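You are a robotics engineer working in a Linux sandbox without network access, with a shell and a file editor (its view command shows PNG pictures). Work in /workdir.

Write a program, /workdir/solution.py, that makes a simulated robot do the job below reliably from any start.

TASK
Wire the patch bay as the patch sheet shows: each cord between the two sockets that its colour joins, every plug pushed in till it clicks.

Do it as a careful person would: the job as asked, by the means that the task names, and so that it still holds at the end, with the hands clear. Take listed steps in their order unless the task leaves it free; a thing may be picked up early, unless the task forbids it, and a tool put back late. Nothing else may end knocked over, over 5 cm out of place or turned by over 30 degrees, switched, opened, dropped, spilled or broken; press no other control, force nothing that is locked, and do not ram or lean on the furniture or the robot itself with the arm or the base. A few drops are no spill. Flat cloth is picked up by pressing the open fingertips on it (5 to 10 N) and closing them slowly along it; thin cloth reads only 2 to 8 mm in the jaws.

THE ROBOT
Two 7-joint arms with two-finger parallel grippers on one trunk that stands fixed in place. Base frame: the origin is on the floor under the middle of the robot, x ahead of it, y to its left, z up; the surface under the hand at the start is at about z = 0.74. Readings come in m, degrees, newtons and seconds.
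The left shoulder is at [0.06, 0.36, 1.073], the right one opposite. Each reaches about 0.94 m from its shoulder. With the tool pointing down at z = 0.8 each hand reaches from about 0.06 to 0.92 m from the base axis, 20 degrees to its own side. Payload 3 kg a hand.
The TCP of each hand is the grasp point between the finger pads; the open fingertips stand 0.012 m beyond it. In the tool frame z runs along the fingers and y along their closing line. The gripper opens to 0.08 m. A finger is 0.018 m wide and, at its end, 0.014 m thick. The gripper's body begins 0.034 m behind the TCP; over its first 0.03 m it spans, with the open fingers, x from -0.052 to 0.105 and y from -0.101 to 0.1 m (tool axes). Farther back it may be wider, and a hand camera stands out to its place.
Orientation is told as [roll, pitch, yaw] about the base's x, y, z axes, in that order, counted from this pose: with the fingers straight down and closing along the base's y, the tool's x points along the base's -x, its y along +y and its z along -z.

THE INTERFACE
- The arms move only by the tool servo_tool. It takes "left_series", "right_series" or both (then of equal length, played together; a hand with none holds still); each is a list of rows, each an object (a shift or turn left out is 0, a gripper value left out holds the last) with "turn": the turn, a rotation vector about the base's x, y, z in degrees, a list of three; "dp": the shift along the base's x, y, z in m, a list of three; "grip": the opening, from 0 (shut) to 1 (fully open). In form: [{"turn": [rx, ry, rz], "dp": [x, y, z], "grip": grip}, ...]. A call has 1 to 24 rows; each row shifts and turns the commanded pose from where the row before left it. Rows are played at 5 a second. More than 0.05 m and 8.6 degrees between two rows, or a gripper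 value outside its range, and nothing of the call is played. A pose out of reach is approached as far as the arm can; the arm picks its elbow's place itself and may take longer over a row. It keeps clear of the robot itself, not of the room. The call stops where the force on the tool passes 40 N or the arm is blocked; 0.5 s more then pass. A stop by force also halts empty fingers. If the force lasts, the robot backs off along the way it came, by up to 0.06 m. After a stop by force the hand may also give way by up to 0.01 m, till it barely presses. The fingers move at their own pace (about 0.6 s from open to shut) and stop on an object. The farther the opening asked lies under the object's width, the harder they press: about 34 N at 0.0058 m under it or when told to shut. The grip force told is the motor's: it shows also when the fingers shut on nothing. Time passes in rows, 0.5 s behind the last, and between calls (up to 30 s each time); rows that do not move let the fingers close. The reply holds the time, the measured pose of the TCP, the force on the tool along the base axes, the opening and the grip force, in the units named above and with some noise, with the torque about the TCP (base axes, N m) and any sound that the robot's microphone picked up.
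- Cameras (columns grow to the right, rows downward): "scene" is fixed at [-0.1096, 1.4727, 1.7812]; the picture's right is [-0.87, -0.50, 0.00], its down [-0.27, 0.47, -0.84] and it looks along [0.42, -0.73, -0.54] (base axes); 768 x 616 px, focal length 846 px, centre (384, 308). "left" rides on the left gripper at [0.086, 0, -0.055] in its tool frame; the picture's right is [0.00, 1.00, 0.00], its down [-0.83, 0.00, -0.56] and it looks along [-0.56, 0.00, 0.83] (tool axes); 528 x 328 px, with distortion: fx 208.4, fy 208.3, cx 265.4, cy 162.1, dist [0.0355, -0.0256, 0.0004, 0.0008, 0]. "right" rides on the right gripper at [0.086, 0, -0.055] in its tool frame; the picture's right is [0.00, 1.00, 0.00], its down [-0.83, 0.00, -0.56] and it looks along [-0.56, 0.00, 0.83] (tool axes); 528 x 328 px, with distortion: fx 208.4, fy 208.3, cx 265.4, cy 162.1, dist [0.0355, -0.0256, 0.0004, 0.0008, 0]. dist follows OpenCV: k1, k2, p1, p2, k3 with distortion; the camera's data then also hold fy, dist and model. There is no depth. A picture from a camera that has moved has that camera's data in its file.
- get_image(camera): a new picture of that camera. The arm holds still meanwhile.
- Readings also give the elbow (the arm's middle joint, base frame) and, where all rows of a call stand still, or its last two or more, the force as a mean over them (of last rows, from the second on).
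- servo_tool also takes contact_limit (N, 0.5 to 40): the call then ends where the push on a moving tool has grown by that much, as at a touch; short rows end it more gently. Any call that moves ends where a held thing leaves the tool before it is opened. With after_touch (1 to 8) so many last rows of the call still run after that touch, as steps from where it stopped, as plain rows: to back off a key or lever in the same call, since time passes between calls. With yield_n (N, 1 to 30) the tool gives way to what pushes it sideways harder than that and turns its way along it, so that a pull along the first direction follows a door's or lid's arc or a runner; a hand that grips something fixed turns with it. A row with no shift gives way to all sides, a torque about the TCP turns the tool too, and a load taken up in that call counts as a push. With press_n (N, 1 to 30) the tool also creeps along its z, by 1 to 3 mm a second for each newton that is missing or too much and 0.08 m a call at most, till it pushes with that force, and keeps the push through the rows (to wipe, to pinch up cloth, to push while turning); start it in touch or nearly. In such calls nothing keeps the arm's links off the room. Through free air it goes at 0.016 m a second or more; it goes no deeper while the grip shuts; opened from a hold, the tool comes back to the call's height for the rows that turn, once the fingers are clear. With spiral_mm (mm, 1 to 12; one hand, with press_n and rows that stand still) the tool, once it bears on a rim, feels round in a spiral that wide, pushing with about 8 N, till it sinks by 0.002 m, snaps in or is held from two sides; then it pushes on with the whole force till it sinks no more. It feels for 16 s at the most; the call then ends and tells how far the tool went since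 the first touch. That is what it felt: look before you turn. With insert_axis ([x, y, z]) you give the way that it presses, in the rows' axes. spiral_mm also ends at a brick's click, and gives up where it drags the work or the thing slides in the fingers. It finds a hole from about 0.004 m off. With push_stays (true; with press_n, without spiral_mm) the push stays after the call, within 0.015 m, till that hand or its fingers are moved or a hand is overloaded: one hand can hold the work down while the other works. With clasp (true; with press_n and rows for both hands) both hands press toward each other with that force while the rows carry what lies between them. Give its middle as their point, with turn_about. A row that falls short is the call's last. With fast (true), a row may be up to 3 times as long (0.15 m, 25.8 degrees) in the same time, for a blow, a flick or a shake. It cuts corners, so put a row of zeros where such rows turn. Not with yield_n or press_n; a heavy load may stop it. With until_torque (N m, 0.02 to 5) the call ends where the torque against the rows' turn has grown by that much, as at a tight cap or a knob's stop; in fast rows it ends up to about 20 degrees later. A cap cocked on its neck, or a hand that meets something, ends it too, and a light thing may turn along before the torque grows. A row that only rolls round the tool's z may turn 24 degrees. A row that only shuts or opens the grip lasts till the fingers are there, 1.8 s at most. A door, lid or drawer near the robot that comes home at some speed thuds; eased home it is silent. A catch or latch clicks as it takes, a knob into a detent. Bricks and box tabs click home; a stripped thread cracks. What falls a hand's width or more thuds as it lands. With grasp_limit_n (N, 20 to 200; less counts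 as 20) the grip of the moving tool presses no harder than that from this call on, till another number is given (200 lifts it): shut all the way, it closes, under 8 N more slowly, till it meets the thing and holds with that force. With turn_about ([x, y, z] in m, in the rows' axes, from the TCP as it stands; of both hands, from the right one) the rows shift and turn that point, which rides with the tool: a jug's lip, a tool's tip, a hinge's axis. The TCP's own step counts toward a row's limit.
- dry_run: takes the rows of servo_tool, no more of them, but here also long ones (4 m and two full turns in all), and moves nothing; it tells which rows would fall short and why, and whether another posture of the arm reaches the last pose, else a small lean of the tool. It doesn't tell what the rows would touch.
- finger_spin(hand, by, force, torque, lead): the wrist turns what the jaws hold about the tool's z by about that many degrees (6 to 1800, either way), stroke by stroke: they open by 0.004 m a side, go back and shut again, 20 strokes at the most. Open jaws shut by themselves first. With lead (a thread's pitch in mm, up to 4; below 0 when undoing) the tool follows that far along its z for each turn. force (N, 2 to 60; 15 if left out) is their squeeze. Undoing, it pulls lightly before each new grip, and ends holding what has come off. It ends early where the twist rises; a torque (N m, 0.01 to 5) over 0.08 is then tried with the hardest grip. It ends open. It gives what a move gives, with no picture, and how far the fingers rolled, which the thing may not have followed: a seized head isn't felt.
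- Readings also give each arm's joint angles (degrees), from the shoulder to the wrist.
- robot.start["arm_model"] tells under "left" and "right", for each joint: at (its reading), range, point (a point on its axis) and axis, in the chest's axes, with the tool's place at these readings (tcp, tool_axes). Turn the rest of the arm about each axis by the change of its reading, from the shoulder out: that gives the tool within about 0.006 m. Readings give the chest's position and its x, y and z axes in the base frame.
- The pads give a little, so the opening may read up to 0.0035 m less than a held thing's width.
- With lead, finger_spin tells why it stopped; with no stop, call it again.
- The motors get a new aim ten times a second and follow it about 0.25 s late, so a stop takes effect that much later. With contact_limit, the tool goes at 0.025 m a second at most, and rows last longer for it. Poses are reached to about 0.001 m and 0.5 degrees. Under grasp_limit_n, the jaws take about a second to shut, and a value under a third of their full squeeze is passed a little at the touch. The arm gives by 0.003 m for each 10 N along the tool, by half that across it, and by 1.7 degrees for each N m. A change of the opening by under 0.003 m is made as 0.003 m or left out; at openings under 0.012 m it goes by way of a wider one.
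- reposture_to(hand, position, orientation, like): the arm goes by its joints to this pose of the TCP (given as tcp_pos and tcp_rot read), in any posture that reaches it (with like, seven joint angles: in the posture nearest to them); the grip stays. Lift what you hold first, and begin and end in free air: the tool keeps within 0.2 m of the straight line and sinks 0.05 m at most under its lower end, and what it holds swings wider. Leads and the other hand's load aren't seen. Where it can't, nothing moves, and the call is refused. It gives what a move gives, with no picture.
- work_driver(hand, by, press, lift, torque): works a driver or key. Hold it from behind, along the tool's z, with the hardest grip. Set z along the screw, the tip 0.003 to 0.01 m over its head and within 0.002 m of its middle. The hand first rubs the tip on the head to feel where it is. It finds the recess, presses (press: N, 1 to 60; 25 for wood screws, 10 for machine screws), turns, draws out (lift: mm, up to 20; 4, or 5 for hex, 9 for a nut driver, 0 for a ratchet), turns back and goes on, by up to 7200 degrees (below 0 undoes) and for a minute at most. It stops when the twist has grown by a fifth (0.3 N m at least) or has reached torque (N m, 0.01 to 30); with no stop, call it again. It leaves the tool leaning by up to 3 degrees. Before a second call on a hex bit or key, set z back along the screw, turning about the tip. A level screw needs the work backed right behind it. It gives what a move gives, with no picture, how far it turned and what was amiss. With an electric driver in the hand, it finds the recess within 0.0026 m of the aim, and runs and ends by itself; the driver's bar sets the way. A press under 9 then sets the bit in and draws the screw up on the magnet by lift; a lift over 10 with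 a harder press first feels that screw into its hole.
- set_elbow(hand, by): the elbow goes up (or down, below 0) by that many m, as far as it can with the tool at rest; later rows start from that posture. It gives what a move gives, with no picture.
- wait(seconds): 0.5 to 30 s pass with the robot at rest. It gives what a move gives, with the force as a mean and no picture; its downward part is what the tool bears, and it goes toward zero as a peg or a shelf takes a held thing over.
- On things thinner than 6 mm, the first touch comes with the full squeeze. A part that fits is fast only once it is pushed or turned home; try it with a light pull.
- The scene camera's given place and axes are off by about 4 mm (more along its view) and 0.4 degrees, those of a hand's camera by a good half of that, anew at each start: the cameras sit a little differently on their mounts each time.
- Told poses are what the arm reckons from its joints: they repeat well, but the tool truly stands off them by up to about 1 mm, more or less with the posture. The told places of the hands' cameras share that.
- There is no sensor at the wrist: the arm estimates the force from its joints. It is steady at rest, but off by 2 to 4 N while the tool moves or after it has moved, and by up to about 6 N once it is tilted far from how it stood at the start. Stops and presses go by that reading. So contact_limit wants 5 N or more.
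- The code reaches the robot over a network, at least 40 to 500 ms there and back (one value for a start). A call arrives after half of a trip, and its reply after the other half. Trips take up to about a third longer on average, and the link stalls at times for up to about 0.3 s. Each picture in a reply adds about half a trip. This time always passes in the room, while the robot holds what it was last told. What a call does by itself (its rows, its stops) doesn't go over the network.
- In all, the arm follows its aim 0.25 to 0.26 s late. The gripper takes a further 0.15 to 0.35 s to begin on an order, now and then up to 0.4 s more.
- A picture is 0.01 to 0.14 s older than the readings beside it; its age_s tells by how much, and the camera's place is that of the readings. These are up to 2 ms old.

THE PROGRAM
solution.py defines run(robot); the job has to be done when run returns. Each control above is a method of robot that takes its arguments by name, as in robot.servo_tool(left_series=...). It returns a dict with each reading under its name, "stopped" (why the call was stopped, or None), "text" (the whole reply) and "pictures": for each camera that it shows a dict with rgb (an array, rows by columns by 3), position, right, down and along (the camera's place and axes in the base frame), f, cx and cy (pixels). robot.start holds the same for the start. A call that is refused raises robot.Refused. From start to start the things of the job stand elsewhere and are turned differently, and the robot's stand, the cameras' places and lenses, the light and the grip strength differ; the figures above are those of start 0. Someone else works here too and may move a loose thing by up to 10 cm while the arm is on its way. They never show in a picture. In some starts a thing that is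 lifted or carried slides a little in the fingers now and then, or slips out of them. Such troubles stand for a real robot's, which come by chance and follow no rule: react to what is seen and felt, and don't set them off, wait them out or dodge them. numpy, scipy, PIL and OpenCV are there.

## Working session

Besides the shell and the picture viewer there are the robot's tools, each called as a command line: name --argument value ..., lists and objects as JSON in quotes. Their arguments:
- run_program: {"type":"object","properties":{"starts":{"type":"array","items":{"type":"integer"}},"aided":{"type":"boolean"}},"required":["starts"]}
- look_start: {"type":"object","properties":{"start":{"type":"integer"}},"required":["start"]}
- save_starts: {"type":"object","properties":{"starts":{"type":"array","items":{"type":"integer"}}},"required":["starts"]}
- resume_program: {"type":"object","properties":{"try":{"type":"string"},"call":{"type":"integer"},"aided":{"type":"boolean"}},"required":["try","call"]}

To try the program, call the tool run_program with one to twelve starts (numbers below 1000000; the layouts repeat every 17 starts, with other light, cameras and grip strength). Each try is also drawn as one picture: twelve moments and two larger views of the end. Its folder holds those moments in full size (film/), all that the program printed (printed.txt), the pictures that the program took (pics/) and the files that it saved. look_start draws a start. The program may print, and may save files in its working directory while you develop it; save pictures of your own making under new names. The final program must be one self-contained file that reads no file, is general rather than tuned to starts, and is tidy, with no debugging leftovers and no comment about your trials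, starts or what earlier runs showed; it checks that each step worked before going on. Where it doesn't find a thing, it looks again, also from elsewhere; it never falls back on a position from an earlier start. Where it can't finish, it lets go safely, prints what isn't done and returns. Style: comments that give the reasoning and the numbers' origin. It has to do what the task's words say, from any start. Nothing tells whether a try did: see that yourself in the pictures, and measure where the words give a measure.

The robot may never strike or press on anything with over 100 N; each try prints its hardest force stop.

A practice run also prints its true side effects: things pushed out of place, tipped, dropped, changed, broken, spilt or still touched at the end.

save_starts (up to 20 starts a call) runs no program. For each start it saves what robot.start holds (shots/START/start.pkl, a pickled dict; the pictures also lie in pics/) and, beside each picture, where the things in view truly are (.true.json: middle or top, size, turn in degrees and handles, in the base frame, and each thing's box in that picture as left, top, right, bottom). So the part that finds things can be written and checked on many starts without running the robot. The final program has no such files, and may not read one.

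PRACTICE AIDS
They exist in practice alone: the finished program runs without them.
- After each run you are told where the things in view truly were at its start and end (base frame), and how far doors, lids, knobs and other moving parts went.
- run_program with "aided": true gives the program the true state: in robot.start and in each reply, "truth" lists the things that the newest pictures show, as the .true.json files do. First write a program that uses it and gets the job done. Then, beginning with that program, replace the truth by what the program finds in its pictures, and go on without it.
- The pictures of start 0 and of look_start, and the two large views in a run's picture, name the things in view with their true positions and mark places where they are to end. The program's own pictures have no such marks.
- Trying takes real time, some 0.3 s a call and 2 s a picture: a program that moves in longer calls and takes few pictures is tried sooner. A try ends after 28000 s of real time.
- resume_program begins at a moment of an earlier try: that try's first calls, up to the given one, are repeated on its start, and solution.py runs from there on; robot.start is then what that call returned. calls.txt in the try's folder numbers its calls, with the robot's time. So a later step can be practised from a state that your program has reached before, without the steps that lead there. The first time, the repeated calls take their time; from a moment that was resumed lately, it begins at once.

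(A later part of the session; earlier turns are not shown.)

```bash
cd /workdir && cat src/50_arm.py src/60_plan.py
```

```text
# ---------------------------------------------------------------------------
# What the arm can reach, and what the hand would touch
# ---------------------------------------------------------------------------

REST = np.array([0.0, -10.0, 0.0, 135.0, 0.0, 55.0, 0.0])    # joint angles with the hand ahead of its shoulder


class Arm:
    """The arm's joints, worked for many poses at once."""

    def __init__(self, start, hand):
        model, chest = start["arm_model"][hand], np.array(start["chest axes"])
        self.zero = np.array(model["at"])
        self.low, self.high = np.array(model["range"]).T
        self.points = start["chest position"] + np.array(model["point"]) @ chest
        self.joint_axes = unit(np.array(model["axis"]) @ chest)
        self.tcp, self.tool = tool_pose(start, hand)
        _, _, tcp, tool = self.forward(REST[None])
        self.rest_pose = as_pose(hand, tcp[0], tool[0])

    def forward(self, joints):
        rotation, offset = np.tile(np.eye(3), (len(joints), 1, 1)), np.zeros((len(joints), 3))
        points, axes = [], []
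        for point, axis, angle in zip(self.points, self.joint_axes, np.radians(joints - self.zero).T):
            points.append(rotation @ point + offset)
            axes.append(rotation @ axis)
            rotation = rotation @ Rotation.from_rotvec(angle[:, None] * axis).as_matrix()
            offset = points[-1] - rotation @ point
        return np.stack(points, 1), np.stack(axes, 1), rotation @ self.tcp + offset, rotation @ self.tool

    def towards(self, joints, goals, pull=0.0):
        """One step of the least joint motion, as the arm takes it. Returns joint angles, their places and the miss in m."""
        points, axes, tcp, tool = self.forward(joints)
        twist = Rotation.from_matrix(tool_axes(goals[:, 3:]) @ tool.transpose(0, 2, 1)).as_rotvec()
        error = np.c_[goals[:, :3] - tcp, 0.3 * twist]            # a radian counts as 0.3 m
        jacobian = np.concatenate([np.cross(axes, tcp[:, None] - points), 0.3 * axes], 2)
        inverse = jacobian @ np.linalg.inv(jacobian.transpose(0, 2, 1) @ jacobian + 2e-4 * np.eye(6))
        to_rest = pull * np.radians(REST - joints)
        step = to_rest + np.einsum("nji,ni->nj", inverse, error - np.einsum("nj,nji->ni", to_rest, jacobian))
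        return np.clip(joints + np.clip(np.degrees(step), -20, 20), self.low, self.high), points, np.linalg.norm(error, axis=1)

    def postures(self, poses):
        """The plain posture for each pose, reached straight from rest."""
        joints = np.tile(REST, (len(poses), 1))
        for share in np.r_[np.linspace(0, 1, 13)[1:], np.ones(8)]:
            joints, points, miss = self.towards(joints, self.rest_pose + share * (poses - self.rest_pose), 0.1 * (share < 1))
        return joints, points, miss

    def cramp(self, joints):
        """0 for an easy posture, growing near the joints' limits."""
        margin = np.minimum(joints - self.low, self.high - joints)
        margin[:, 3] = np.minimum(margin[:, 3], joints[:, 3] - 35)        # the elbow is straight at 27 degrees
        return (np.maximum(1 - margin / 25, 0) ** 2).sum(1) * 4

    def strain(self, poses):
        """A cost for each pose, infinite where it is out of reach or the wrist's bulk would come down on the bay."""
        joints, points, miss = self.postures(poses)
        cost = self.cramp(joints) + (joints[:, 4] / 100) ** 2
        return np.where((miss < 0.003) & (points[:, 4, 2] > BAY_TOP + 0.085), cost, np.inf)

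    def follow(self, joints, ways):
        """For each of several ways from the present posture: the worst miss, and a cost for the worst posture on it."""
        joints, worst_miss, worst = np.tile(joints, (len(ways), 1)), 0, 0
        stops = np.swapaxes(ways, 0, 1)
        for goals in np.concatenate([np.linspace(here, goal, 16) for here, goal in zip(stops, stops[1:])]):
            joints, _, miss = self.towards(self.towards(joints, goals)[0], goals)
            worst_miss = np.maximum(worst_miss, miss)
            worst = np.maximum(worst, self.cramp(joints) + np.clip(1 - joints[:, 5] / 12, 0, 2) ** 2)
        return worst_miss, worst + 5 * (joints[:, 5] < 0)


def box(x, y, z, tilt=0):
    """A part of the hand from its extents in the tool frame; each has its mirror image in y."""
    low, high = np.array([x, y, z]).T
    return (low + high) / 2, (high - low) / 2, turn([0, 1, 0], tilt)


def hand_boxes(opening):
    """The fingertips first. From the data sheet, and from touching the table at several tilts."""
    gap = opening / 2
    return [box((-0.009, 0.009), (gap, gap + 0.0145), (-0.008, 0.012)),
            box((-0.0095, 0.0095), (gap + 0.005, gap + 0.021), (-0.018, -0.008)),
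            box((-0.0105, 0.0105), (gap + 0.008, gap + 0.027), (-0.036, -0.018)),
            box((-0.02, 0.02), (0, 0.102), (-0.1, -0.034)),                       # body
            box((-0.029, 0.029), (0, 0.05), (-0.11, -0.065)),                     # where it thickens to its mount
            box((-0.052, 0), (0, 0.018), (-0.08, -0.043)),                        # the block opposite the camera
            box((0.081, 0.105), (0, 0.013), (-0.078, -0.053), tilt=-34),          # camera
            box((0.02, 0.09), (0, 0.007), (-0.089, -0.079), tilt=-20),            # its bracket
            box((-0.04, 0.04), (0, 0.092), (-0.155, -0.108)),                     # guide handle and cable
            box((-0.046, 0.046), (0, 0.046), (-0.26, -0.1))]                      # wrist


def in_tool(poses, points):
    """Coordinates of every point in the tool frame of every pose."""
    return ((points - poses[:, None, :3]) @ tool_axes(poses[:, 3:])).astype(np.float32)


def distances(local, boxes):
    """Distance of tool-frame points from the nearest of the boxes."""
    local = np.stack([local[..., 0], np.abs(local[..., 1]), local[..., 2]], -1)
    nearest = np.full(local.shape[:-1], np.inf, np.float32)
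    for middle, half, axes in boxes:
        beyond = np.abs((local - middle.astype(np.float32)) @ axes.astype(np.float32)) - half.astype(np.float32)
        np.maximum(beyond, 0, out=beyond)
        np.minimum(nearest, np.einsum("...i,...i", beyond, beyond), out=nearest)
    return np.sqrt(nearest)


def lowest_point(poses, boxes):
    corners = np.concatenate([middle + (grid(*[(-1, 1)] * 3).reshape(-1, 3) * half) @ axes.T
                              for middle, half, axes in boxes])
    corners = np.r_[corners, corners * [1, -1, 1]]
    return poses[:, 2] + (tool_axes(poses[:, 3:])[:, 2] @ corners.T).min(1)


def arch(first, second):
    """Points 0.01 m apart on a cord between two seated plugs: it stands up as half an ellipse, 0.16 m high."""
    angles = np.linspace(0, np.pi, 37)[:, None]
    return (first + second) / 2 + np.cos(angles) * (first - second) / 2 + (SEATED_HEIGHT + 0.16 * np.sin(angles)) * UP


class Room:
    """Rigid things that the hand must keep off, and loose ones that it had better not brush."""

    def __init__(self, bay, sheet, seated, loose=(), cords=()):
        case = grid(np.linspace(-1, 1, 14), np.linspace(-1, 1, 38), [0]).reshape(-1, 3) * [*BAY_HALF, 0]
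        rim = case[(np.abs(case[:, :2]) > BAY_HALF - 1e-4).any(1)]
        face = grid([0], np.linspace(-1, 1, 22) * SHEET_HALF_WIDTH, np.linspace(*SHEET_SPAN, 16)).reshape(-1, 3)
        brackets = [(x, y * (BAY_HALF[1] + 0.01), -0.04) for x in (-0.012, 0.012) for y in (1, -1)]
        gland = [(BAY_HALF[0] + x, -0.135, -0.025) for x in (0.01, 0.03)]         # where the bay's own cable leaves
        parts = [(bay.world(np.r_[case, rim - 0.015 * UP, rim - 0.03 * UP]), 0), (sheet.world(face), 0.012),
                 (bay.world(brackets), 0.012), (bay.world(gland), 0.018)]
        parts += [(bay.socket(s) + np.outer(np.arange(0.005, SEATED_HEIGHT + 0.002, 0.008), UP), BARREL) for s in seated]
        self.rigid = np.concatenate([points for points, _ in parts])
        self.radii = np.concatenate([np.full(len(points), radius) for points, radius in parts])
        self.arches = np.concatenate([np.zeros((0, 3))] + [arch(bay.socket(a), bay.socket(b)) for a, b in
                                                           itertools.combinations(seated, 2) if seated[a] == seated[b]])
        self.bay, self.loose, self.cords = bay, loose, dict(cords)

    def clearance(self, poses, opening):
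        """Least distance of the hand from anything rigid; the fingertips may go down to the table."""
        boxes = hand_boxes(opening)
        near = np.linalg.norm(self.rigid - poses[:, :3].mean(0), axis=1) < 0.3 + np.ptp(poses[:, :3], axis=0).max()
        gaps = distances(in_tool(poses, self.rigid[near]), boxes) - self.radii[near]
        return np.minimum(gaps.min(1, initial=1), lowest_point(poses, boxes[1:]) - TABLE)

    def brushing(self, poses, opening, besides=None):
        """A cost for the cords and loose plugs that the hand would push aside."""
        boxes = hand_boxes(opening)
        # An arch gives way easily at its top, less so just over a plug.
        depth = np.maximum(1 - distances(in_tool(poses, self.arches), boxes) / 0.01, 0)
        cost = depth @ (0.015 / (self.arches[:, 2] - BAY_TOP - SEATED_HEIGHT + 0.02))
        soft = np.concatenate([np.zeros((0, 3)), *self.cords.values()])
        soft = soft[np.linalg.norm(soft - poses[:, :3].mean(0), axis=1) < 0.25]
        if besides:
            soft = soft[off_axis(soft, besides) > 0.012]
        cost += 0.3 * np.sqrt((distances(in_tool(poses, soft), boxes) < 0.003).sum(1))
        for plug in self.loose:
            if not besides or np.linalg.norm(plug.middle - besides.middle) > 0.008:
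                gaps = distances(in_tool(poses, plug.at(np.linspace(HEEL, TIP, 9))), boxes)
                cost += np.maximum(np.r_[[BARREL] * 5, [PIN] * 4] + 0.003 - gaps, 0).max(1) / 0.002
        return cost


# ---------------------------------------------------------------------------
# Planning grasps and insertions
# ---------------------------------------------------------------------------
# A plug is held at a slant between the fingertips, so that its cord passes the palm. Stood upright over a socket,
# the hand then leans by that same slant. It is counted negative where the cord leaves on the camera's side; only
# then is the camera uppermost at the socket, and clear of the bay.

GOOD_SLANTS = (-58, -66, -74)                 # under 56 the camera would touch the table, over 76 the hand the bay
SLANTS = (*GOOD_SLANTS, -90, 50, 70, 90, 110)  # the others serve only to lift the cord
STEEP_SLANT = -46             # taken once a socket has the pin, where the hand would come too close
LEAN = {BACK: 105, FRONT: 0}  # which way a hand leans at a socket: out along the row, or towards the robot
TAKING_YAWS = {BACK: (36, 100), FRONT: (-198, -100)}       # of the left hand at a hanging plug, short of the wrist's ends
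GRIP_AT = -0.011              # far back on the barrel, which keeps the hand high over the bay
OPENINGS = (0.028, 0.021)     # round a 0.014 barrel; the narrow one fits between close neighbours
PINCH_AT, PINCH_OPENING = TAIL - 0.011, 0.014     # on the cord, half a finger's width behind the plug
DETENT = 0.01                 # how far short of home a pin meets the socket's spring
HOVER = PIN_LENGTH + 0.01     # over its seat, a plug's tip clears the bay and a cord that lies on it
STAND_OFF = 0.055             # where the last look is taken before the fingers go down


class Plan:
    def __init__(self, hand, pose, cost, **details):
        self.hand, self.pose, self.cost = hand, pose, cost
        self.__dict__.update(details)


def cheapest(plans):
    return min((p for p in plans if p and np.isfinite(p.cost)), key=lambda p: p.cost, default=None)


def tightness(clearance):
    return np.where(clearance < 0.002, np.inf, (np.maximum(0.014 - clearance, 0) / 0.008) ** 2)


def in_hand(pose, plug):
    axes = tool_axes(pose[3:])
    return Plug(plug.colour, (plug.middle - pose[:3]) @ axes, plug.pin @ axes)


def slant_of(held):
    return np.degrees(np.arctan2(held.pin[0], held.pin[2]))


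def holding(held, middles, yaws):
    """Hand poses that stand the held plug upright with its middle at the given places."""
    angles = np.stack([yaws, np.full(np.shape(yaws), -slant_of(held)), np.zeros(np.shape(yaws))], -1)
    return np.concatenate([middles - tool_axes(angles) @ held.middle, angles], -1)


def leaning(hand, held, inward):
    """The yaw at which a hand with an upright plug leans `inward` degrees round from the robot towards its own side."""
    return wrist_range(hand, -SIDE[hand] * inward + 180 * (slant_of(held) < 0))


def caught_cords(room, plug, poses, opening):
    """Per pose: how many points of foreign cord lie under or between the fingertips."""
    jaws = [box((-0.012, 0.012), (0, opening / 2 + 0.0145), (-0.012, 0.02))]
    count = np.zeros(len(poses))
    for colour, points in room.cords.items():
        gap = off_axis(points, plug)
        foreign = points[(gap < 0.04) & (gap > (0.012 if colour in (plug.colour, "white") else 0.004))]
        count += (distances(in_tool(poses, foreign), jaws) < 0.001).sum(1)
    return count


def plan_grasps(room, hand, arm, plug, pinch=False):
    """The best grasp at each slant. A pinch takes the cord instead, where a plug has no room beside it."""
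    top = unit(UP - plug.pin[2] * plug.pin + 1e-6)
    outs, axes, slants = [], [], []
    for roll, slant in itertools.product(range(0, 360, 15), (-90, 90) if pinch else SLANTS):
        out = turn(plug.pin, roll) @ top
        sine, cosine = np.sin(np.radians(abs(slant))), np.cos(np.radians(slant))
        x, z = np.sign(slant) * (sine * plug.pin + cosine * out), cosine * plug.pin - sine * out
        if z[2] < -0.6 and out[2] > -0.2 and abs(np.cross(z, x)[2]) < 0.55:
            outs.append(out), axes.append(np.c_[x, np.cross(z, x), z]), slants.append(slant)
    if not outs:
        return []
    outs, slants = np.array(outs), np.array(slants)
    # Taken square on, the pads lie evenly about the TCP; slanted, they reach further forward.
    on_axis = as_pose(hand, plug.at(np.where(np.abs(slants) < 80, GRIP_AT, PINCH_AT if pinch else -0.003)), np.array(axes))
    plans = []
    for opening in (PINCH_OPENING,) if pinch else OPENINGS:
        # The fingertips stay 0.7 mm over the table, which leaves the plug's axis up to 9 mm beyond the TCP.
        sunk = TABLE + 0.0007 - lowest_point(on_axis, hand_boxes(opening)[:1])
        offset = np.maximum(sunk / np.maximum(outs[:, 2], 0.05), 0.003)
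        poses = shifted(on_axis, offset[:, None] * outs)
        way = [shifted(poses, step * outs) for step in (0, 0.02, STAND_OFF)] + [shifted(poses, STAND_OFF * outs + 0.05 * UP)]
        cost = (tightness(np.min([room.clearance(p, opening) for p in way], 0)) + arm.strain(poses)
                + room.brushing(poses, opening, plug) + 0.5 * room.brushing(way[2], opening, plug)
                + np.where(offset < 0.0098, np.maximum(offset - 0.0085, 0) / 0.001, np.inf)
                + 0.7 * caught_cords(room, plug, poses, opening) + (poses[:, 5] / 25) ** 2
                + 0.8 * (opening != OPENINGS[0]))
        plans += [Plan(hand, poses[i], cost[i], plug=plug, out=outs[i], opening=opening, slant=slants[i], pinch=pinch)
                  for i in range(len(poses))]
    return [best for slant in SLANTS if (best := cheapest(p for p in plans if p.slant == slant))]


def plan_hanging_grasp(room, hand, arm, plug, cord, row, slants):
    """The grasp on a hanging plug, which the lightest touch on its wavy cord would push away. The hand comes in
    off-centre, and if need be askew, so that its camera passes beside the cord; closing sets the plug straight.
    The cord has to pass on the side of the other hand, or it would later be led across the camera and hook on it."""
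    tilt, side = Rotation.align_vectors([plug.pin], [-UP])[0].as_matrix(), SIDE[hand]
    ways, holds, costs = [], [], []
    for slant, extra, offset, skew in itertools.product(slants, range(-30, 61, 15), (0.008, 0.015, 0.022), (0, 8, 16)):
        held = ideal_hold(plug.colour, slant)
        yaw = leaning(hand, held, LEAN[row]) - side * extra
        axes = tilt @ tool_axes(np.array([yaw, -slant, 0]))
        out = np.cross(plug.pin, axes[:, 1])
        axes = turn(out, side * skew) @ axes
        level = axes[:, 1] - plug.pin * axes[2, 1] / plug.pin[2]      # the way that a finger pushes the hanging plug
        pose = as_pose(hand, plug.at(GRIP_AT + FIT_SHORT) - axes @ held.at(GRIP_AT) - side * offset * level, axes)
        if not TAKING_YAWS[row][0] < side * pose[3] < TAKING_YAWS[row][1]:
            continue
        ways.append([shifted(pose, back * out) for back in (0.075, 0.05, 0.025, 0.0125, 0)])
        holds.append(held)
        # At the least slant the cord runs up right by the camera; a hand pitched much less pushes the plug away.
        costs.append(0.5 * slants[slant] + (slant == GOOD_SLANTS[0]) + (max(52 - pose[4], 0) / 8) ** 2
                     + (extra / 45) ** 2 + (offset / 0.025) ** 2 + (skew / 12) ** 2 + (pose[5] / 25) ** 2)
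    if not ways:
        return None
    poses, shape = np.reshape(ways, (-1, 6)), np.shape(ways)[:2]
    local = in_tool(poses, cord)
    local[..., 1] = np.maximum(side * local[..., 1], 0)
    gaps = distances(local, hand_boxes(FULL_OPENING)[3:]).min(1).reshape(shape).min(1)
    costs = (costs + np.where(gaps < 0.005, np.inf, (np.maximum(0.02 - gaps, 0) / 0.005) ** 2)
             + arm.strain(poses).reshape(shape).mean(1) + tightness(room.clearance(poses, FULL_OPENING).reshape(shape).min(1))
             + room.brushing(poses, FULL_OPENING).reshape(shape).max(1))
    return cheapest(Plan(hand, way[-1], cost, start=way[0], held=held, gap=gap) for way, held, cost, gap in zip(ways, holds, costs, gaps))


def ideal_hold(colour, slant):
    """A plug in the tool frame, its axis 0.004 m beyond the TCP, where the pads have most of its barrel."""
    sine, cosine = np.sin(np.radians(slant)), np.cos(np.radians(slant))
    pin = np.array([sine, 0, cosine])
    return Plug(colour, -GRIP_AT * pin + 0.004 * np.array([cosine, 0, -sine]), pin)


def plan_insertion(room, hand, arm, held, socket):
    """The hand's best pose with the held plug seated, and whether it has to take a steeper hold halfway."""
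    if not GOOD_SLANTS[-1] - 5 < slant_of(held) < 0:
        return None
    extras = np.arange(-22.5 if socket[0] == BACK else -45, 61, 7.5)
    yaws = leaning(hand, held, LEAN[socket[0]] + extras)
    seat = room.bay.socket(socket) + SHOULDER * UP
    poses = holding(held, seat, yaws)
    above = shifted(poses, HOVER * UP)
    cost = (arm.strain(np.r_[poses, above]).reshape(2, -1).mean(0) + (extras / 40) ** 2
            + room.brushing(poses, OPENINGS[1]) + 0.5 * room.brushing(above, OPENINGS[1]))
    hovering, seated, halfway, steep = (room.clearance(p, OPENINGS[1]) for p in (
        above, poses, shifted(poses, DETENT * UP), holding(ideal_hold(held.colour, STEEP_SLANT), seat, yaws)))
    costs = {False: cost + tightness(np.minimum(hovering, seated)),
             True: cost + tightness(np.min([hovering, halfway, steep], 0)) + 1}
    plan = cheapest(Plan(hand, pose, c, socket=socket, regrip=regrip) for regrip in costs for pose, c in zip(poses, costs[regrip]))
    if plan:
        plan.way_in = plan_way_in(room, arm, plan.pose)
    return plan


def lean_of(pose):
    """The level direction from a socket to the hand that holds a plug upright over it."""
    return unit(tool_axes(pose[3:])[:, 2] * [-1, -1, 0])


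def free_side(pose):
    """That direction, but never backwards: reach is short there, and the sheet near."""
    return unit(np.minimum(lean_of(pose), [0, 1, 0]))


def plan_way_in(room, arm, seated):
    """The pose from which the hand comes level to a socket, on the side that it leans to, which is free of plugs.
    From there it pushes the other cords aside; from above it would press them down over the socket."""
    poses = shifted(seated, HOVER * UP + np.outer(np.arange(0.04, 0.15, 0.02), free_side(seated)))
    good = np.cumprod(np.isfinite(arm.strain(poses)) & (room.clearance(poses, OPENINGS[1]) > 0.005))
    # An arch may lean 0.08 m out of the plane of its plugs.
    near = distances(in_tool(poses, room.arches), hand_boxes(OPENINGS[1])).min(1, initial=1) < 0.08
    return poses[min(near.sum(), max(good.sum() - 1, 0))]


class HoleSearch:
    """How likely the hole is at each offset of the hand: along its lean, across it, and in height. The jaws centre a
    plug, so it is least sure along the lean, where it may have slid or swung in the fingers."""

    def __init__(self):
        self.offsets = 0.0005 * grid(*[np.arange(-count, count + 1) for count in (40, 6, 20)])
        self.belief = np.exp(-np.abs(self.offsets / [0.003, 0.0008, 0.002]).sum(3))

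    def likeliest(self):
        belief = ndimage.gaussian_filter(self.belief, 1.5)            # the hand lands within about 0.7 mm
        level = np.unravel_index(belief.sum(2).argmax(), belief.shape[:2])
        return self.offsets[level][belief[level].argmax()]

    def learn(self, landing):
        """The tip came to rest at that offset; returns the chance that it is in the hole. Within 0.001 m it slips in,
        and may then jam at any depth. Further off it rests on the hole's edge, on the nut or, lower, on the case."""
        apart = np.linalg.norm(self.offsets[..., :2] - landing[:2], axis=3)
        depth = self.offsets[..., 2] - landing[2]
        enters = np.interp(apart, (0.0006, 0.0016), (0.95, 0))
        surface = np.interp(apart, (0.001, PIN, 0.008, 0.008 + PIN), (0.001, 0, 0, 0.003))
        inside = 0.4 * enters * (depth > PIN)                         # its round tip can't jam any sooner
        outside = (1 - enters) * (np.exp(-(depth - surface) ** 2 / 0.0006 ** 2) + 0.004 * (depth < 0.004))
        chance = (self.belief * inside).sum() / ((self.belief * (inside + outside)).sum() + 1e-30)
        self.belief = ndimage.gaussian_filter(self.belief * (inside + outside), 0.6) + 1e-30     # a touch shifts the plug
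        self.belief /= self.belief.max()
        return chance


def working_order(wiring):
    """[(colour, first socket, second socket)]. A hand needs room on one side of a socket, so the back row is filled
    from the middle outward, and each cord's back plug goes in before its front plug."""
    cords = [(colour, *sorted(ends)) for colour, ends in wiring.items()]
    return sorted(cords, key=lambda cord: (cord[1][0], abs(cord[1][1] - (COLUMNS - 1) / 2), cord[1][1]))
```

```bash
cd /workdir && sed -n 258,295p src/80_job.py; cat src/70_rig.py src/10_base.py dev/wrap.py
```

```text
        found = []
        for views in zip(*pictures):
            plugs = [find_hanging_white(views, spot)] if self.colour == "white" else self.loose_plugs(views, self.colour)
            note("hanging", [((p.middle - spot) * 1e3, p.pin, p.score) for p in plugs])
            found += [p for p in plugs if p.score > 0.45 and np.linalg.norm(p.middle - spot) < 0.12][:1]
        self.hangings += not found                # then the cord has most likely caught on the hand
        if len(found) < 2 or np.linalg.norm(found[0].middle - found[1].middle) > 0.0035:
            raise Setback(f"the {self.colour} plug was not seen hanging still")
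        plug = Plug(self.colour, (found[0].middle + found[1].middle) / 2, found[0].pin + found[1].pin)
        return plug, follow_cord(views, plug)

    def take_hanging(self):
        """The free hand takes the other end of the cord."""
        rig, (carrier,) = self.rig, self.holds
        hand = OTHER[self.clear_for(None, carrier)]
        self.hang(carrier)
        plug, cord = self.find_hanging(hand)
        grasp = plan_hanging_grasp(self.bare_room(), hand, rig.arms[hand], plug, cord, self.goals[hand][0], self.slants[hand])
        if not grasp:
            raise Setback(f"the {self.colour} cord hangs in the hand's way")
        note("take", hand, grasp.pose[3:], slant_of(grasp.held), grasp.gap, grasp.cost)
        # The hand turns about where its camera can't meet the cord.
        aside = np.r_[self.station(hand) + [-0.02, 0.2 * SIDE[hand], 0.13], grasp.pose[3], 10, 0]
        rig.move(hand, np.r_[aside[:3], rig.pose(hand)[3], 0, 0], aside, within=0.02)
        rig.straighten(hand, 0.05)
        way = rig.swerve(hand, grasp.start)
        rig.move(hand, *way, step=0.035)
        self.ways_out = {hand: [*way[::-1], aside]}
        rig.move(hand, grasp.pose, step=0.01, within=0.001)
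        peek(rig, hand, "round", in_hand(rig.pose(hand), plug))
        self.grip(hand, grasp.held)
        self.ways_out, self.hangings = {}, 0
        if self.goals[hand][0] == FRONT:          # the cord is led forward, or this hand's camera would come down past it
            x, y = min(self.bay.origin[0] - 0.17, 0.47), self.bay.origin[1] / 2
            places = {hand: np.r_[x, y + 0.09 * SIDE[hand], 0.92, leaning(hand, grasp.held, 15), min(grasp.pose[4], 58), 0],
                      carrier: np.r_[x + 0.13, y + 0.09 * SIDE[carrier], OVER_ARCHES, self.bearing(carrier)]}
            self.carry({h: rig.swerve(h, place) for h, place in places.items()}, step=0.025, within=0.03)



# ---------------------------------------------------------------------------
# Moving
# ---------------------------------------------------------------------------

class Setback(Exception):
    """A step did not work; the job looks again and has another go."""


TOUCH = 10                    # N: safely over the 2 to 6 N by which the force reading drifts
SNAG = 12                     # N: a pull that begins to draw a plug out of its socket
FREE_HEIGHT = 1.03            # TCP height that clears the sheet (1.005) and the cords' arches (1.0)
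PARKING = {hand: np.array([0.36, 0.55 * side, 1.15, 0, 0, 0]) for hand, side in SIDE.items()}


class Rig:
    """The robot, with its latest reading."""

    def __init__(self, robot):
        self.robot, self.reading = robot, robot.start
        self.arms = {hand: Arm(robot.start, hand) for hand in SIDE}
        self.mounts = {hand: np.zeros(6) for hand in SIDE}
        self.sounds = ""

    def call(self, control, **arguments):
        self.reading = getattr(self.robot, control)(**arguments)
        self.sounds += str(self.reading.get("heard", ""))
        return self.reading

    def heard(self, sound):
        """Whether that sound has come since it was last asked for."""
        before, self.sounds = self.sounds, self.sounds.replace(sound, "")
        return sound in before

    def pose(self, hand):
        return as_pose(hand, *tool_pose(self.reading, hand))

    def joints(self, hand):
        return np.array(self.reading[hand + "_joint angles"])

    def width(self, hand):
        return self.reading[hand + "_gripper_width"]

    def picture(self, hand):
        picture = self.robot.get_image(camera=hand)["pictures"][hand]
        return View(picture, hand, self.reading, self.mounts[hand])

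    def series(self, ways, step):
        """Rows that take the hands through their poses together. Yaw, pitch and roll change evenly, so a wrist never
        takes the long way round."""
        series = {hand: [] for hand in ways}
        stops = np.array([[self.pose(hand), *way] for hand, way in ways.items()]).swapaxes(0, 1)
        for here, goal in zip(stops, stops[1:]):
            yaw, pitch, roll = np.abs(goal - here)[:, 3:].T
            metres, degrees = np.linalg.norm((goal - here)[:, :3], axis=1).max(), np.hypot(yaw + roll, pitch).max()
            count = int(np.ceil(max(metres / step, degrees / min(300 * step, 8), 1)))
            for hand, poses in zip(ways, np.linspace(here, goal, count + 1, axis=1)):
                axes = tool_axes(poses[:, 3:])
                turns = Rotation.from_matrix(axes[1:] @ axes[:-1].transpose(0, 2, 1)).as_rotvec(degrees=True)
                series[hand] += [{"dp": dp.tolist(), "turn": t.tolist()} for dp, t in zip(np.diff(poses[:, :3], axis=0), turns)]
        return series

    def play(self, ways, step=0.04, opening=None, **options):
        """Play {hand: poses}; returns why it was stopped, or None."""
        series = self.series(ways, step)
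        for rows in series.values():
            if opening is not None:
                rows[0]["grip"] = opening / FULL_OPENING
        for first in range(0, len(rows), 24):
            part = {hand + "_series": rows[first:first + 24] for hand, rows in series.items()}
            if stopped := self.call("servo_tool", **part, **options)["stopped"]:
                return stopped
        return None

    def servo(self, hand, *way, **options):
        return self.play({hand: way}, **options)

    def miss(self, hand, goal):
        """How far the hand is from a pose, a degree counting as 1 mm (as it does at a held plug's tip)."""
        here = self.pose(hand)
        turned = Rotation.from_matrix(tool_axes(here[3:]) @ tool_axes(goal[3:]).T).magnitude()
        return max(np.linalg.norm(here[:3] - goal[:3]), np.degrees(turned) / 1000)

    def go(self, ways, within=0.004, **options):
        """Go along ways that ought to be free."""
        for hand, way in ways.items():
            if self.arms[hand].follow(self.joints(hand), [[self.pose(hand), *way]])[0] > 0.08:
                note("stray", hand, self.pose(hand), way, self.joints(hand))
                self.straighten(hand, 0.15)
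                raise Setback(f"the {hand} arm's joints would throw it off its way")
        stopped = self.play(ways, **options)
        for _ in range(2):
            if not stopped and (short := {h: way[-1:] for h, way in ways.items() if self.miss(h, way[-1]) > within}):
                stopped = self.play(short, step=0.02)
        for hand, way in ways.items():
            if stopped or self.miss(hand, way[-1]) > within + 0.002:
                note("short", hand, self.pose(hand), way[-1], self.joints(hand))
                raise Setback(f"the {hand} hand did not arrive ({stopped or 'out of reach'})")

    def move(self, hand, *way, **options):
        self.go({hand: way}, **options)

    def set_opening(self, hand, opening):
        self.call("servo_tool", **{hand + "_series": [{"grip": opening / FULL_OPENING}]})

    def swerve(self, hand, goal):
        """A way through free air. Pitched through the line of the forearm, the wrist would bend over backwards, where it
        has only 33 degrees; a swerve in yaw takes it round that line instead."""
        here, swerves = self.pose(hand), np.array([0, 20, -20, 40, -40, 60, -60])
        ways = [[here, (here + goal) / 2 + [0, 0, 0, swerve, 0, 0], goal] for swerve in swerves]
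        miss, cost = self.arms[hand].follow(self.joints(hand), ways)
        return ways[np.argmin(100 * miss + cost + (swerves / 50) ** 2)][1:]

    def rise(self, hand, height, **options):
        """Up to a height, the hand righting itself on the way so that the elbow doesn't fold up."""
        pose = self.pose(hand)
        if pose[2] < height - 0.005:
            return self.servo(hand, *self.swerve(hand, np.r_[pose[:2], height, pose[3], np.clip(pose[4], -15, 25), 0]), **options)
        return None

    def travel(self, hand, goal, **options):
        """To a pose by way of the free height."""
        self.rise(hand, FREE_HEIGHT)
        if goal[2] < FREE_HEIGHT - 0.005:
            over = np.r_[goal[:2], FREE_HEIGHT, goal[3], np.clip(goal[4], -25, 35), goal[5]]
            return self.move(hand, over, goal, **options)
        return self.move(hand, goal, **options)

    def straighten(self, hand, swing):
        """Elbow and wrist creep round as the arm moves. Go back to the plain posture, which all plans count on, unless the
        tool would swing out by more than `swing` on the way. Raising the elbow first does much of it with the tool at rest."""
        arm, pose = self.arms[hand], self.pose(hand)
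        (plain,), (places,), (miss,) = arm.postures(pose[None])

        def swings():
            return np.linalg.norm(arm.forward(np.linspace(self.joints(hand), plain, 9))[2] - pose[:3], axis=1).max() > swing

        if miss > 0.003 or np.abs(plain - self.joints(hand)).max() < 20:
            return
        with contextlib.suppress(self.robot.Refused):         # then the posture in hand will do, if less well
            if swings() and (low := places[3, 2] - self.reading[hand + "_elbow"][2]) > 0.01:
                self.call("set_elbow", hand=hand, by=float(low))
                note("elbow", hand, low, self.joints(hand), plain, self.miss(hand, pose))
            if not swings():
                self.call("reposture_to", hand=hand, position=pose[:3].tolist(), orientation=pose[:2:-1].tolist(), like=plain.tolist())
            else: note("swing", hand, self.joints(hand), plain)

    def parked(self, hand):
        return self.miss(hand, PARKING[hand]) < 0.02

    def park(self, hand):
        """An empty hand goes out of the way."""
        if not self.parked(hand):
            self.rise(hand, FREE_HEIGHT)
            self.servo(hand, PARKING[hand], step=0.048)
            self.straighten(hand, np.inf)

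    def look_from(self, hand, camera, pitch, yaw=0):
        """A picture from a place of the camera; pitched less, and so looking further ahead, if that is out of reach."""
        for tilt in pitch - np.arange(0, 41, 10):
            angles = np.array([yaw, tilt, 0])
            pose = np.r_[camera - tool_axes(angles) @ CAMERA_AT, angles]
            if self.arms[hand].strain(pose[None])[0] < 3:
                break
        self.rise(hand, min(FREE_HEIGHT, pose[2]))
        self.straighten(hand, 0.05)
        self.servo(hand, pose, step=0.048, opening=FULL_OPENING)
        return self.picture(hand)
import contextlib
import itertools

import cv2
import numpy as np
from scipy import ndimage, optimize
from scipy.spatial.transform import Rotation

# ---------------------------------------------------------------------------
# Geometry
# ---------------------------------------------------------------------------

UP = np.array([0.0, 0.0, 1.0])
FINGERS_DOWN = np.diag([-1.0, 1.0, -1.0])     # the tool's axes at roll = pitch = yaw = 0
SIDE = {"left": 1, "right": -1}               # sign of y on each hand's own side
OTHER = {"left": "right", "right": "left"}
MID_YAW = {"left": -78, "right": 78}          # the wrists turn about 165 degrees either way from here
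CAMERA_AT = np.array([0.086, 0.0, -0.055])    # hand camera in the tool frame (data sheet)
CAMERA_ALONG = np.array([-0.56, 0.0, 0.83])
FULL_OPENING = 0.08
TABLE = 0.74


def unit(v):
    v = np.asarray(v, float)
    return v / np.maximum(np.linalg.norm(v, axis=-1, keepdims=True), 1e-12)


def turn(axis, degrees):
    return Rotation.from_rotvec(unit(axis) * np.radians(degrees)).as_matrix()


def tool_axes(angles):
    """Tool orientation for (yaw, pitch, roll); a positive pitch lifts the camera and leans the hand away from it."""
    return Rotation.from_euler("ZYX", angles, degrees=True).as_matrix() @ FINGERS_DOWN


def wrist_range(hand, yaws):
    """Yaws counted the way that the wrist turns."""
    return (np.asarray(yaws, float) - MID_YAW[hand] + 180) % 360 - 180 + MID_YAW[hand]


def as_pose(hand, position, axes):
    """[x, y, z, yaw, pitch, roll]"""
    angles = Rotation.from_matrix(axes @ FINGERS_DOWN).as_euler("ZYX", degrees=True)
    angles[..., 0] = wrist_range(hand, angles[..., 0])
    return np.concatenate([position, angles], -1)


def shifted(pose, by):
    return pose + np.concatenate([by, np.zeros_like(by)], -1)


def heading(v):
    return np.degrees(np.arctan2(v[1], v[0]))


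def angle_between(a, b):
    return np.degrees(np.arccos(np.clip(np.dot(unit(a), unit(b)), -1, 1)))


def grid(*axes):
    return np.stack(np.meshgrid(*axes, indexing="ij"), -1)


def tool_pose(reply, hand):
    axes = Rotation.from_euler("xyz", reply[hand + "_tcp_rot"], degrees=True).as_matrix()
    return np.array(reply[hand + "_tcp_pos"], float), axes @ FINGERS_DOWN


# ---- development wrapper (not part of the final program) ----
import pickle as _pk, time as _time, traceback as _tb
np.set_printoptions(precision=4, suppress=True, linewidth=250)
_LOG = []; _R = [None]
def _fmt(x):
    if isinstance(x, (float, np.floating)): return '%.3g' % x
    if isinstance(x, np.ndarray): return '[' + ' '.join('%.4f' % v if abs(v) < 1 else '%.1f' % v for v in x.ravel()) + ']'
    if isinstance(x, (list, tuple)): return '(' + ', '.join(map(_fmt, x)) + ')'
    return str(x)
def note(*a):
    _R[0].out.write('#%d t%.0f ' % (len(_LOG), _R[0].t) + ' '.join(map(_fmt, a)) + '\n'); _R[0].out.flush()
def tag(rig, hand, tag, held):
    rig.robot.tag(tag, held); r = rig.robot.last
    if 'truth' in r:
        tcp, T = tool_pose(rig.reading, hand); mine = tcp + T @ held.at(0.008); A = np.c_[held.pin, [0, 1, 0], np.cross([0, 1, 0], held.pin)]
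        for t in r['truth']:
            if t['name'] == held.colour + ' cord plug' and np.linalg.norm(mine - t['centre']) < .025:
                note('  true', tag, np.round((t['centre'] - mine) @ T @ A * 1e3, 1), t.get('tilt'), round(angle_between(T @ held.pin, -UP)))
def truth(rig, colour, spot):
    for t in rig.robot.last.get('truth', []):
        if t['name'] == colour + ' cord plug' and np.linalg.norm(spot - t['centre']) < .15: note('  is', np.array(t['centre']) - spot, t.get('tilt'))
def peek(rig, hand, name, held):
    rig.picture(hand); tag(rig, hand, name, held)
    if name == 'hover': scene(rig)
def scene(rig): rig.robot.get_image(camera="scene")
_LIMIT = 12; _N = [0]
class _Abort(Exception): pass
class _Rec:
    def __init__(s, robot):
        s.robot, s.start, s.Refused, s.t = robot, robot.start, robot.Refused, 0
        s.out = open('notes.txt', 'w'); s.f = open('log.pkl', 'wb'); _pk.dump(('start', {}, dict(robot.start)), s.f)
    def tag(s, tag, held): _pk.dump(('tag', dict(tag=tag, colour=held.colour, middle=held.middle, pin=held.pin), {}), s.f); s.f.flush()
    def __getattr__(s, name):
        def call(**k):
            r = s.last = getattr(s.robot, name)(**k); _LOG.append(name); s.t = r.get('time', s.t)
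            if s.t > 1750: raise _Abort()
            d = dict(r); d.pop('text', None) if name != 'dry_run' else None
            d['pictures'] = {c: dict(p, rgb=cv2.imencode('.png', p['rgb'])[1]) for c, p in r.get('pictures', {}).items()}
            _pk.dump((name, k, d), s.f); s.f.flush()
            if name == 'servo_tool' and (r['stopped'] or r.get('heard')) and 'press_n' not in k and not (k.get('contact_limit') in (8, 28, 31) and 'as much as' in str(r['stopped'])): note('  stop/sound', r['stopped'], r.get('heard'))
            return r
        return call
_run = run; _print = print
def print(*a):
    note('PRINT', *a); _N[0] += str(a[0]).startswith('Trying')
    if not str(a[0]).startswith('Trying'): _print(*a)
    if _N[0] > _LIMIT: raise _Abort()
def run(robot):
    _R[0] = _Rec(robot); t = _time.time()
    try: _run(_R[0])
    except _Abort: _print('aborted')
    except Exception: note(_tb.format_exc()); raise
    finally: note('real %.0f s' % (_time.time() - t))
```

View /workdir/v/m.png

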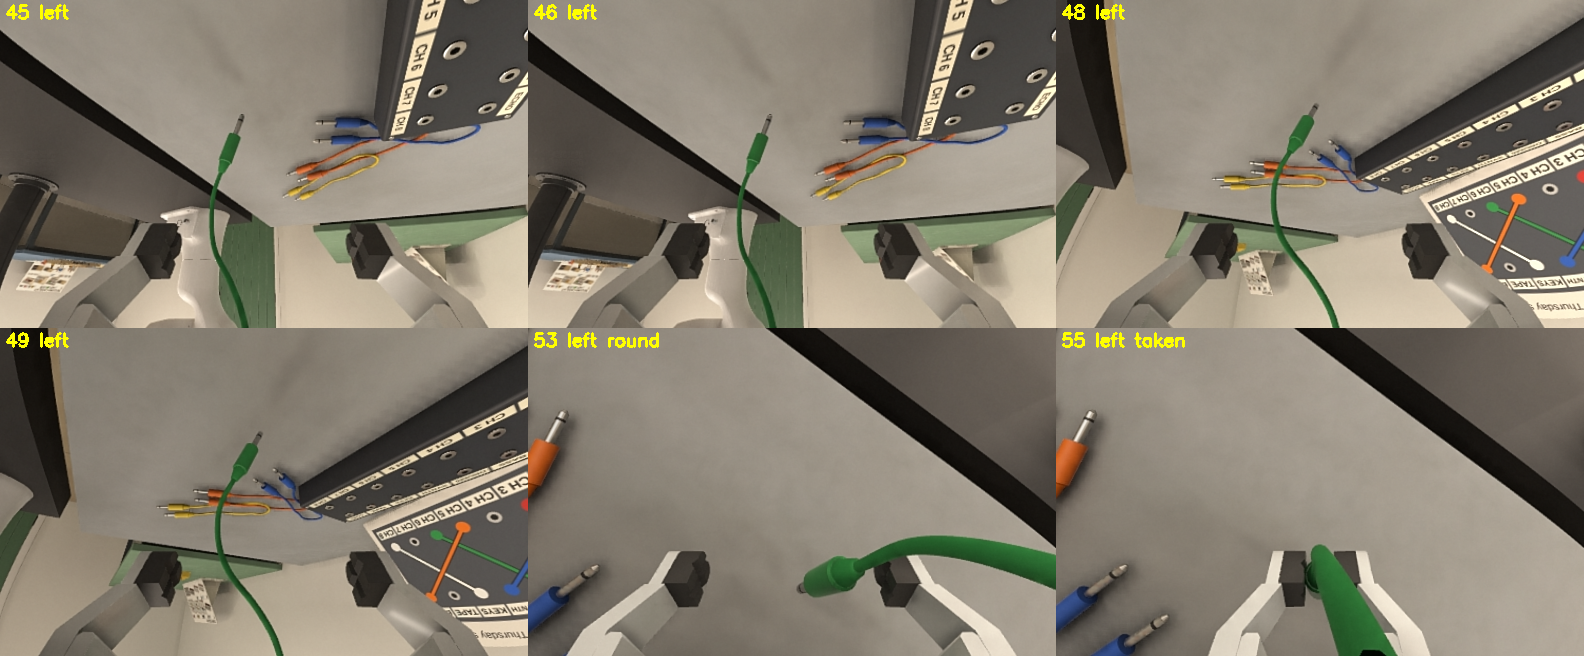

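```bash
cd /workdir && grep -v -E "peck|true|hanging|grip|close" runs/020_start37/notes.txt | cut -c1-330 | tail -60; echo; grep -n -B6 -A6 "^#99 " runs/020_start35/notes.txt | cut -c1-300
```

```text
#339 t682   stop/sound stopped in row 7 (right hand): the held thing left the tool; the commanded pose is now the measured one None
#339 t682 short left [0.7260 0.1389 1.1 74.2 66.0 -0.2000] [0.7376 0.1409 1.1 75.0 66.0 0.0000] [-11.9 38.2 21.5 79.1 52.0 83.8 65.7]
#339 t682 PRINT Trying again: the left hand did not arrive (stopped in row 7 (right hand): the held thing left the tool; the commanded pose is now the measured one).
#343 t693 stray left [0.7259 0.1386 1.1 74.2 66.0 -0.2000] ([0.7259 0.1386 1.1 22.0 26.0 0.0000], [0.5803 0.1386 1.2 22.0 -14.0 0.0000], [0.5075 0.0697 1.2 60.0 -14.0 0.0000]) [-11.9 38.2 21.5 79.1 52.0 83.8 65.7]
#343 t693 PRINT Trying again: the left arm's joints would throw it off its way.
#343 t693 stray left [0.7259 0.1386 1.1 74.2 66.0 -0.2000] ([0.7259 0.1386 1.1 22.0 26.0 0.0000], [0.6053 0.1386 1.2 11.0 -14.0 0.0000], [0.5450 0.0048 1.2 0.0000 -14.0 0.0000]) [-11.9 38.2 21.5 79.1 52.0 83.8 65.7]
#343 t693 PRINT Trying again: the left arm's joints would throw it off its way.
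#343 t693 stray left [0.7259 0.1386 1.1 74.2 66.0 -0.2000] ([0.7259 0.1386 1.1 22.0 26.0 0.0000], [0.5803 0.1386 1.2 -19.0 -14.0 0.0000], [0.5075 -0.0602 1.2 -60.0 -14.0 0.0000]) [-11.9 38.2 21.5 79.1 52.0 83.8 65.7]
#343 t693 PRINT Trying again: the left arm's joints would throw it off its way.
#343 t693 stray left [0.7259 0.1386 1.1 74.2 66.0 -0.2000] ([0.7259 0.1386 1.1 22.0 26.0 0.0000], [0.5803 0.1386 1.2 22.0 -14.0 0.0000], [0.5075 0.0697 1.2 60.0 -14.0 0.0000]) [-11.9 38.2 21.5 79.1 52.0 83.8 65.7]
#343 t693 PRINT Trying again: the left arm's joints would throw it off its way.
#373 t742 pick yellow (0.709, 0.654) [0.5427 0.1073 0.7470] right [7.1 -16.0 -0.0001] -74 0.021 13.2 False
#391 t776 take left [69.2 77.7 9.6] -66 0.0272 1.85
#403 t802 plan yellow (0, 1) left 75 -66 True 2.02
#412 t817   stop/sound None snap
#412 t817 push 0 -0.000909 (-9.3, 3.6, 26.7) None snap
#418 t840 plan yellow (1, 0) right 158 -74.3 False 1.18
#427 t851 ease [-1.8 -0.9000 -12.3]
#432 t860   stop/sound None snap
#432 t860 push 0 -0.00107 (-4.4, -2, 20.4) None snap
#441 t886 pick red (0.759, 0.731) [0.5833 0.2398 0.7470] left [-164.0 -24.0 0.0000] -66 0.028 2.94 False
#460 t925 take right [159.3 75.6 -5.9] -74 0.0178 2.63
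#473 t953 plan red (0, 0) left 67.5 -66 False 0.285
#478 t963   stop/sound None snap
#478 t963 push 0 -0.00209 (-6.4, 4.9, 18.3) None snap
#485 t988 plan red (1, 2) right 188 -74 False 2.23
#504 t1012   stop/sound stopped in row 8 (right hand): the force on the tool changed by as much as was asked; the commanded pose now lies on the row's line, as far along as the tool got None
#504 t1012 ease [4.5 -0.5000 -13.7]
#509 t1022   stop/sound None snap
#509 t1022 push 0 -0.00221 (0.8, -1.8, 19.2) None snap
#518 t1047 pick orange (0.698, 0.693) [0.6555 -0.3804 0.7470] right [168.3 -24.0 0.0001] -66 0.028 3.64 False
#536 t1084 take left [-175.4 76.4 4.8] -74 0.0188 2.56
#544 t1103 PRINT Trying again: the orange plug slipped out of the left hand.
#559 t1134 take left [-177.0 76.5 3.1] -74 0.0183 2.58
#568 t1153 elbow right 0.0244 [-139.2 -15.4 139.7 112.9 61.7 101.9 43.7] [-0.2026 11.9 4.5 113.8 54.9 94.4 47.5] 0.00086
#568 t1153 swing right [-139.2 -15.4 139.7 112.9 61.7 101.9 43.7] [-0.2026 11.9 4.5 113.8 54.9 94.4 47.5]
#568 t1153 stray right [0.5389 -0.1508 1.1 -59.8 65.9 0.3000] ([0.7396 -0.2885 1.1 -67.5 66.0 0.0000]) [-139.2 -15.4 139.7 112.9 61.7 101.9 43.7]
#568 t1153 PRINT Trying again: the right arm's joints would throw it off its way.
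#569 t1155 swing right [-136.7 -16.0 136.9 112.8 62.5 102.8 43.3] [-0.2687 11.9 4.5 113.8 55.1 94.6 47.5]
#573 t1162 short right [0.7401 -0.2873 0.9356 -67.6 66.0 -0.0000] [0.7396 -0.2885 0.8531 -67.5 66.2 0.0000] [-163.5 -69.0 127.2 58.7 94.7 124.2 46.1]
#573 t1162 PRINT Trying again: the right hand did not arrive (out of reach).
#576 t1171 elbow right 0.0534 [-135.9 -16.6 135.7 112.5 62.5 103.5 42.8] [-0.2935 12.2 4.5 113.5 54.9 94.8 47.3] 0.00124
#576 t1171 swing right [-135.9 -16.6 135.7 112.5 62.5 103.5 42.8] [-0.2935 12.2 4.5 113.5 54.9 94.8 47.3]
#581 t1180 short right [0.7395 -0.2874 0.9260 -67.9 66.0 -0.4000] [0.7396 -0.2885 0.8531 -67.5 66.2 0.0000] [-163.4 -70.0 126.8 58.7 95.3 124.1 45.6]
#581 t1180 PRINT Trying again: the right hand did not arrive (out of reach).
#584 t1188 elbow right 0.0517 [-138.1 -15.8 138.5 112.5 61.8 102.6 43.7] [-0.2872 12.1 4.5 113.5 54.6 94.8 47.7] 0.000995
#584 t1188 swing right [-138.1 -15.8 138.5 112.5 61.8 102.6 43.7] [-0.2872 12.1 4.5 113.5 54.6 94.8 47.7]
#584 t1188 stray right [0.5389 -0.1506 1.1 -59.9 65.9 -0.2000] ([0.7396 -0.2885 1.1 -67.5 66.0 0.0000]) [-138.1 -15.8 138.5 112.5 61.8 102.6 43.7]
#584 t1188 PRINT Trying again: the right arm's joints would throw it off its way.
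#585 t1189 swing right [-137.9 -15.6 138.2 112.9 62.0 102.2 43.8] [-0.2329 11.8 4.5 114.0 55.0 94.3 47.7]
#585 t1189 stray right [0.5386 -0.1505 1.1 -60.5 65.9 -0.2000] ([0.7396 -0.2885 1.1 -67.5 66.0 0.0000]) [-137.9 -15.6 138.2 112.9 62.0 102.2 43.8]
#585 t1189 PRINT Trying again: the right arm's joints would throw it off its way.
#586 t1191 swing right [-132.9 -17.1 132.5 112.6 63.2 103.9 42.5] [-0.2168 11.9 4.5 113.8 54.8 94.5 47.1]
#590 t1198 short right [0.7393 -0.2886 0.9338 -67.7 66.3 -0.1000] [0.7396 -0.2885 0.8531 -67.5 66.2 0.0000] [-163.8 -69.1 127.4 58.8 94.7 124.3 46.0]
#590 t1198 PRINT Trying again: the right hand did not arrive (out of reach).
#593 t1206 elbow right 0.0529 [-133.4 -16.9 133.1 112.6 62.9 103.4 43.4] [-0.2386 12.0 4.4 113.6 54.5 94.5 47.9] 0.000812
#593 t1206 swing right [-133.4 -16.9 133.1 112.6 62.9 103.4 43.4] [-0.2386 12.0 4.4 113.6 54.5 94.5 47.9]
#597 t1213 short right [0.7403 -0.2887 0.9322 -67.7 66.1 -0.2000] [0.7396 -0.2885 0.8531 -67.5 66.2 0.0000] [-164.0 -69.6 127.3 58.0 94.9 124.3 46.1]
#597 t1213 PRINT Trying again: the right hand did not arrive (out of reach).
#597 t1213 real 2152 s

17-#77 t162 plan green (1, 5) right 165 -74 False 1.37
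18-#78 t162   true hover [-0.8000 -0.1000 -0.1000] 2 0
19-#83 t170 peck [-0.1000 0.4000 -17.5] 1 [0.0000 0.0000 0.0000]
20-#84 t175 push 0 -0.000838 (-3, -0.5, 1.8) stopped in row 19 (right hand): the force on the tool changed by as much as was asked; the commanded pose now lies on the row's line, as far along as the tool got snap
21-#93 t203 pick blue (0.808, 0.801) [0.5030 -0.0300 0.7470] left [24.8 0.0000 -0.0000] 90 0.028 8.81 False
22-#97 t215 close 0.695 [0.1248 -0.4475 0.0000] 0.405
23:#99 t219   stop/sound stopped in row 7 (left hand): the force on the tool passed its limit at 40 N (the readings are from after the stop); the commanded pose is now the measured one None
24:#99 t219 down [-0.0009 0.0000 -0.0003 0.2010 -0.0001 0.0000]
25-#100 t221 grip 0.0128
26-#101 t221   true taken [-1.1 -0.4000 1.0] 90 90
27-#112 t245 hanging (([-40.8 27.1 21.1], [-0.0861 -0.5938 -0.8000], 0.766))
28-#112 t245 hanging (([-40.8 27.2 21.1], [-0.0871 -0.5912 -0.8018], 0.783))
29-#112 t245 take right [-74.6 35.9 -36.3] -66 0.0225 8.9
30-#117 t259   true round [1.6 0.8000 -0.0000] 37 37
```

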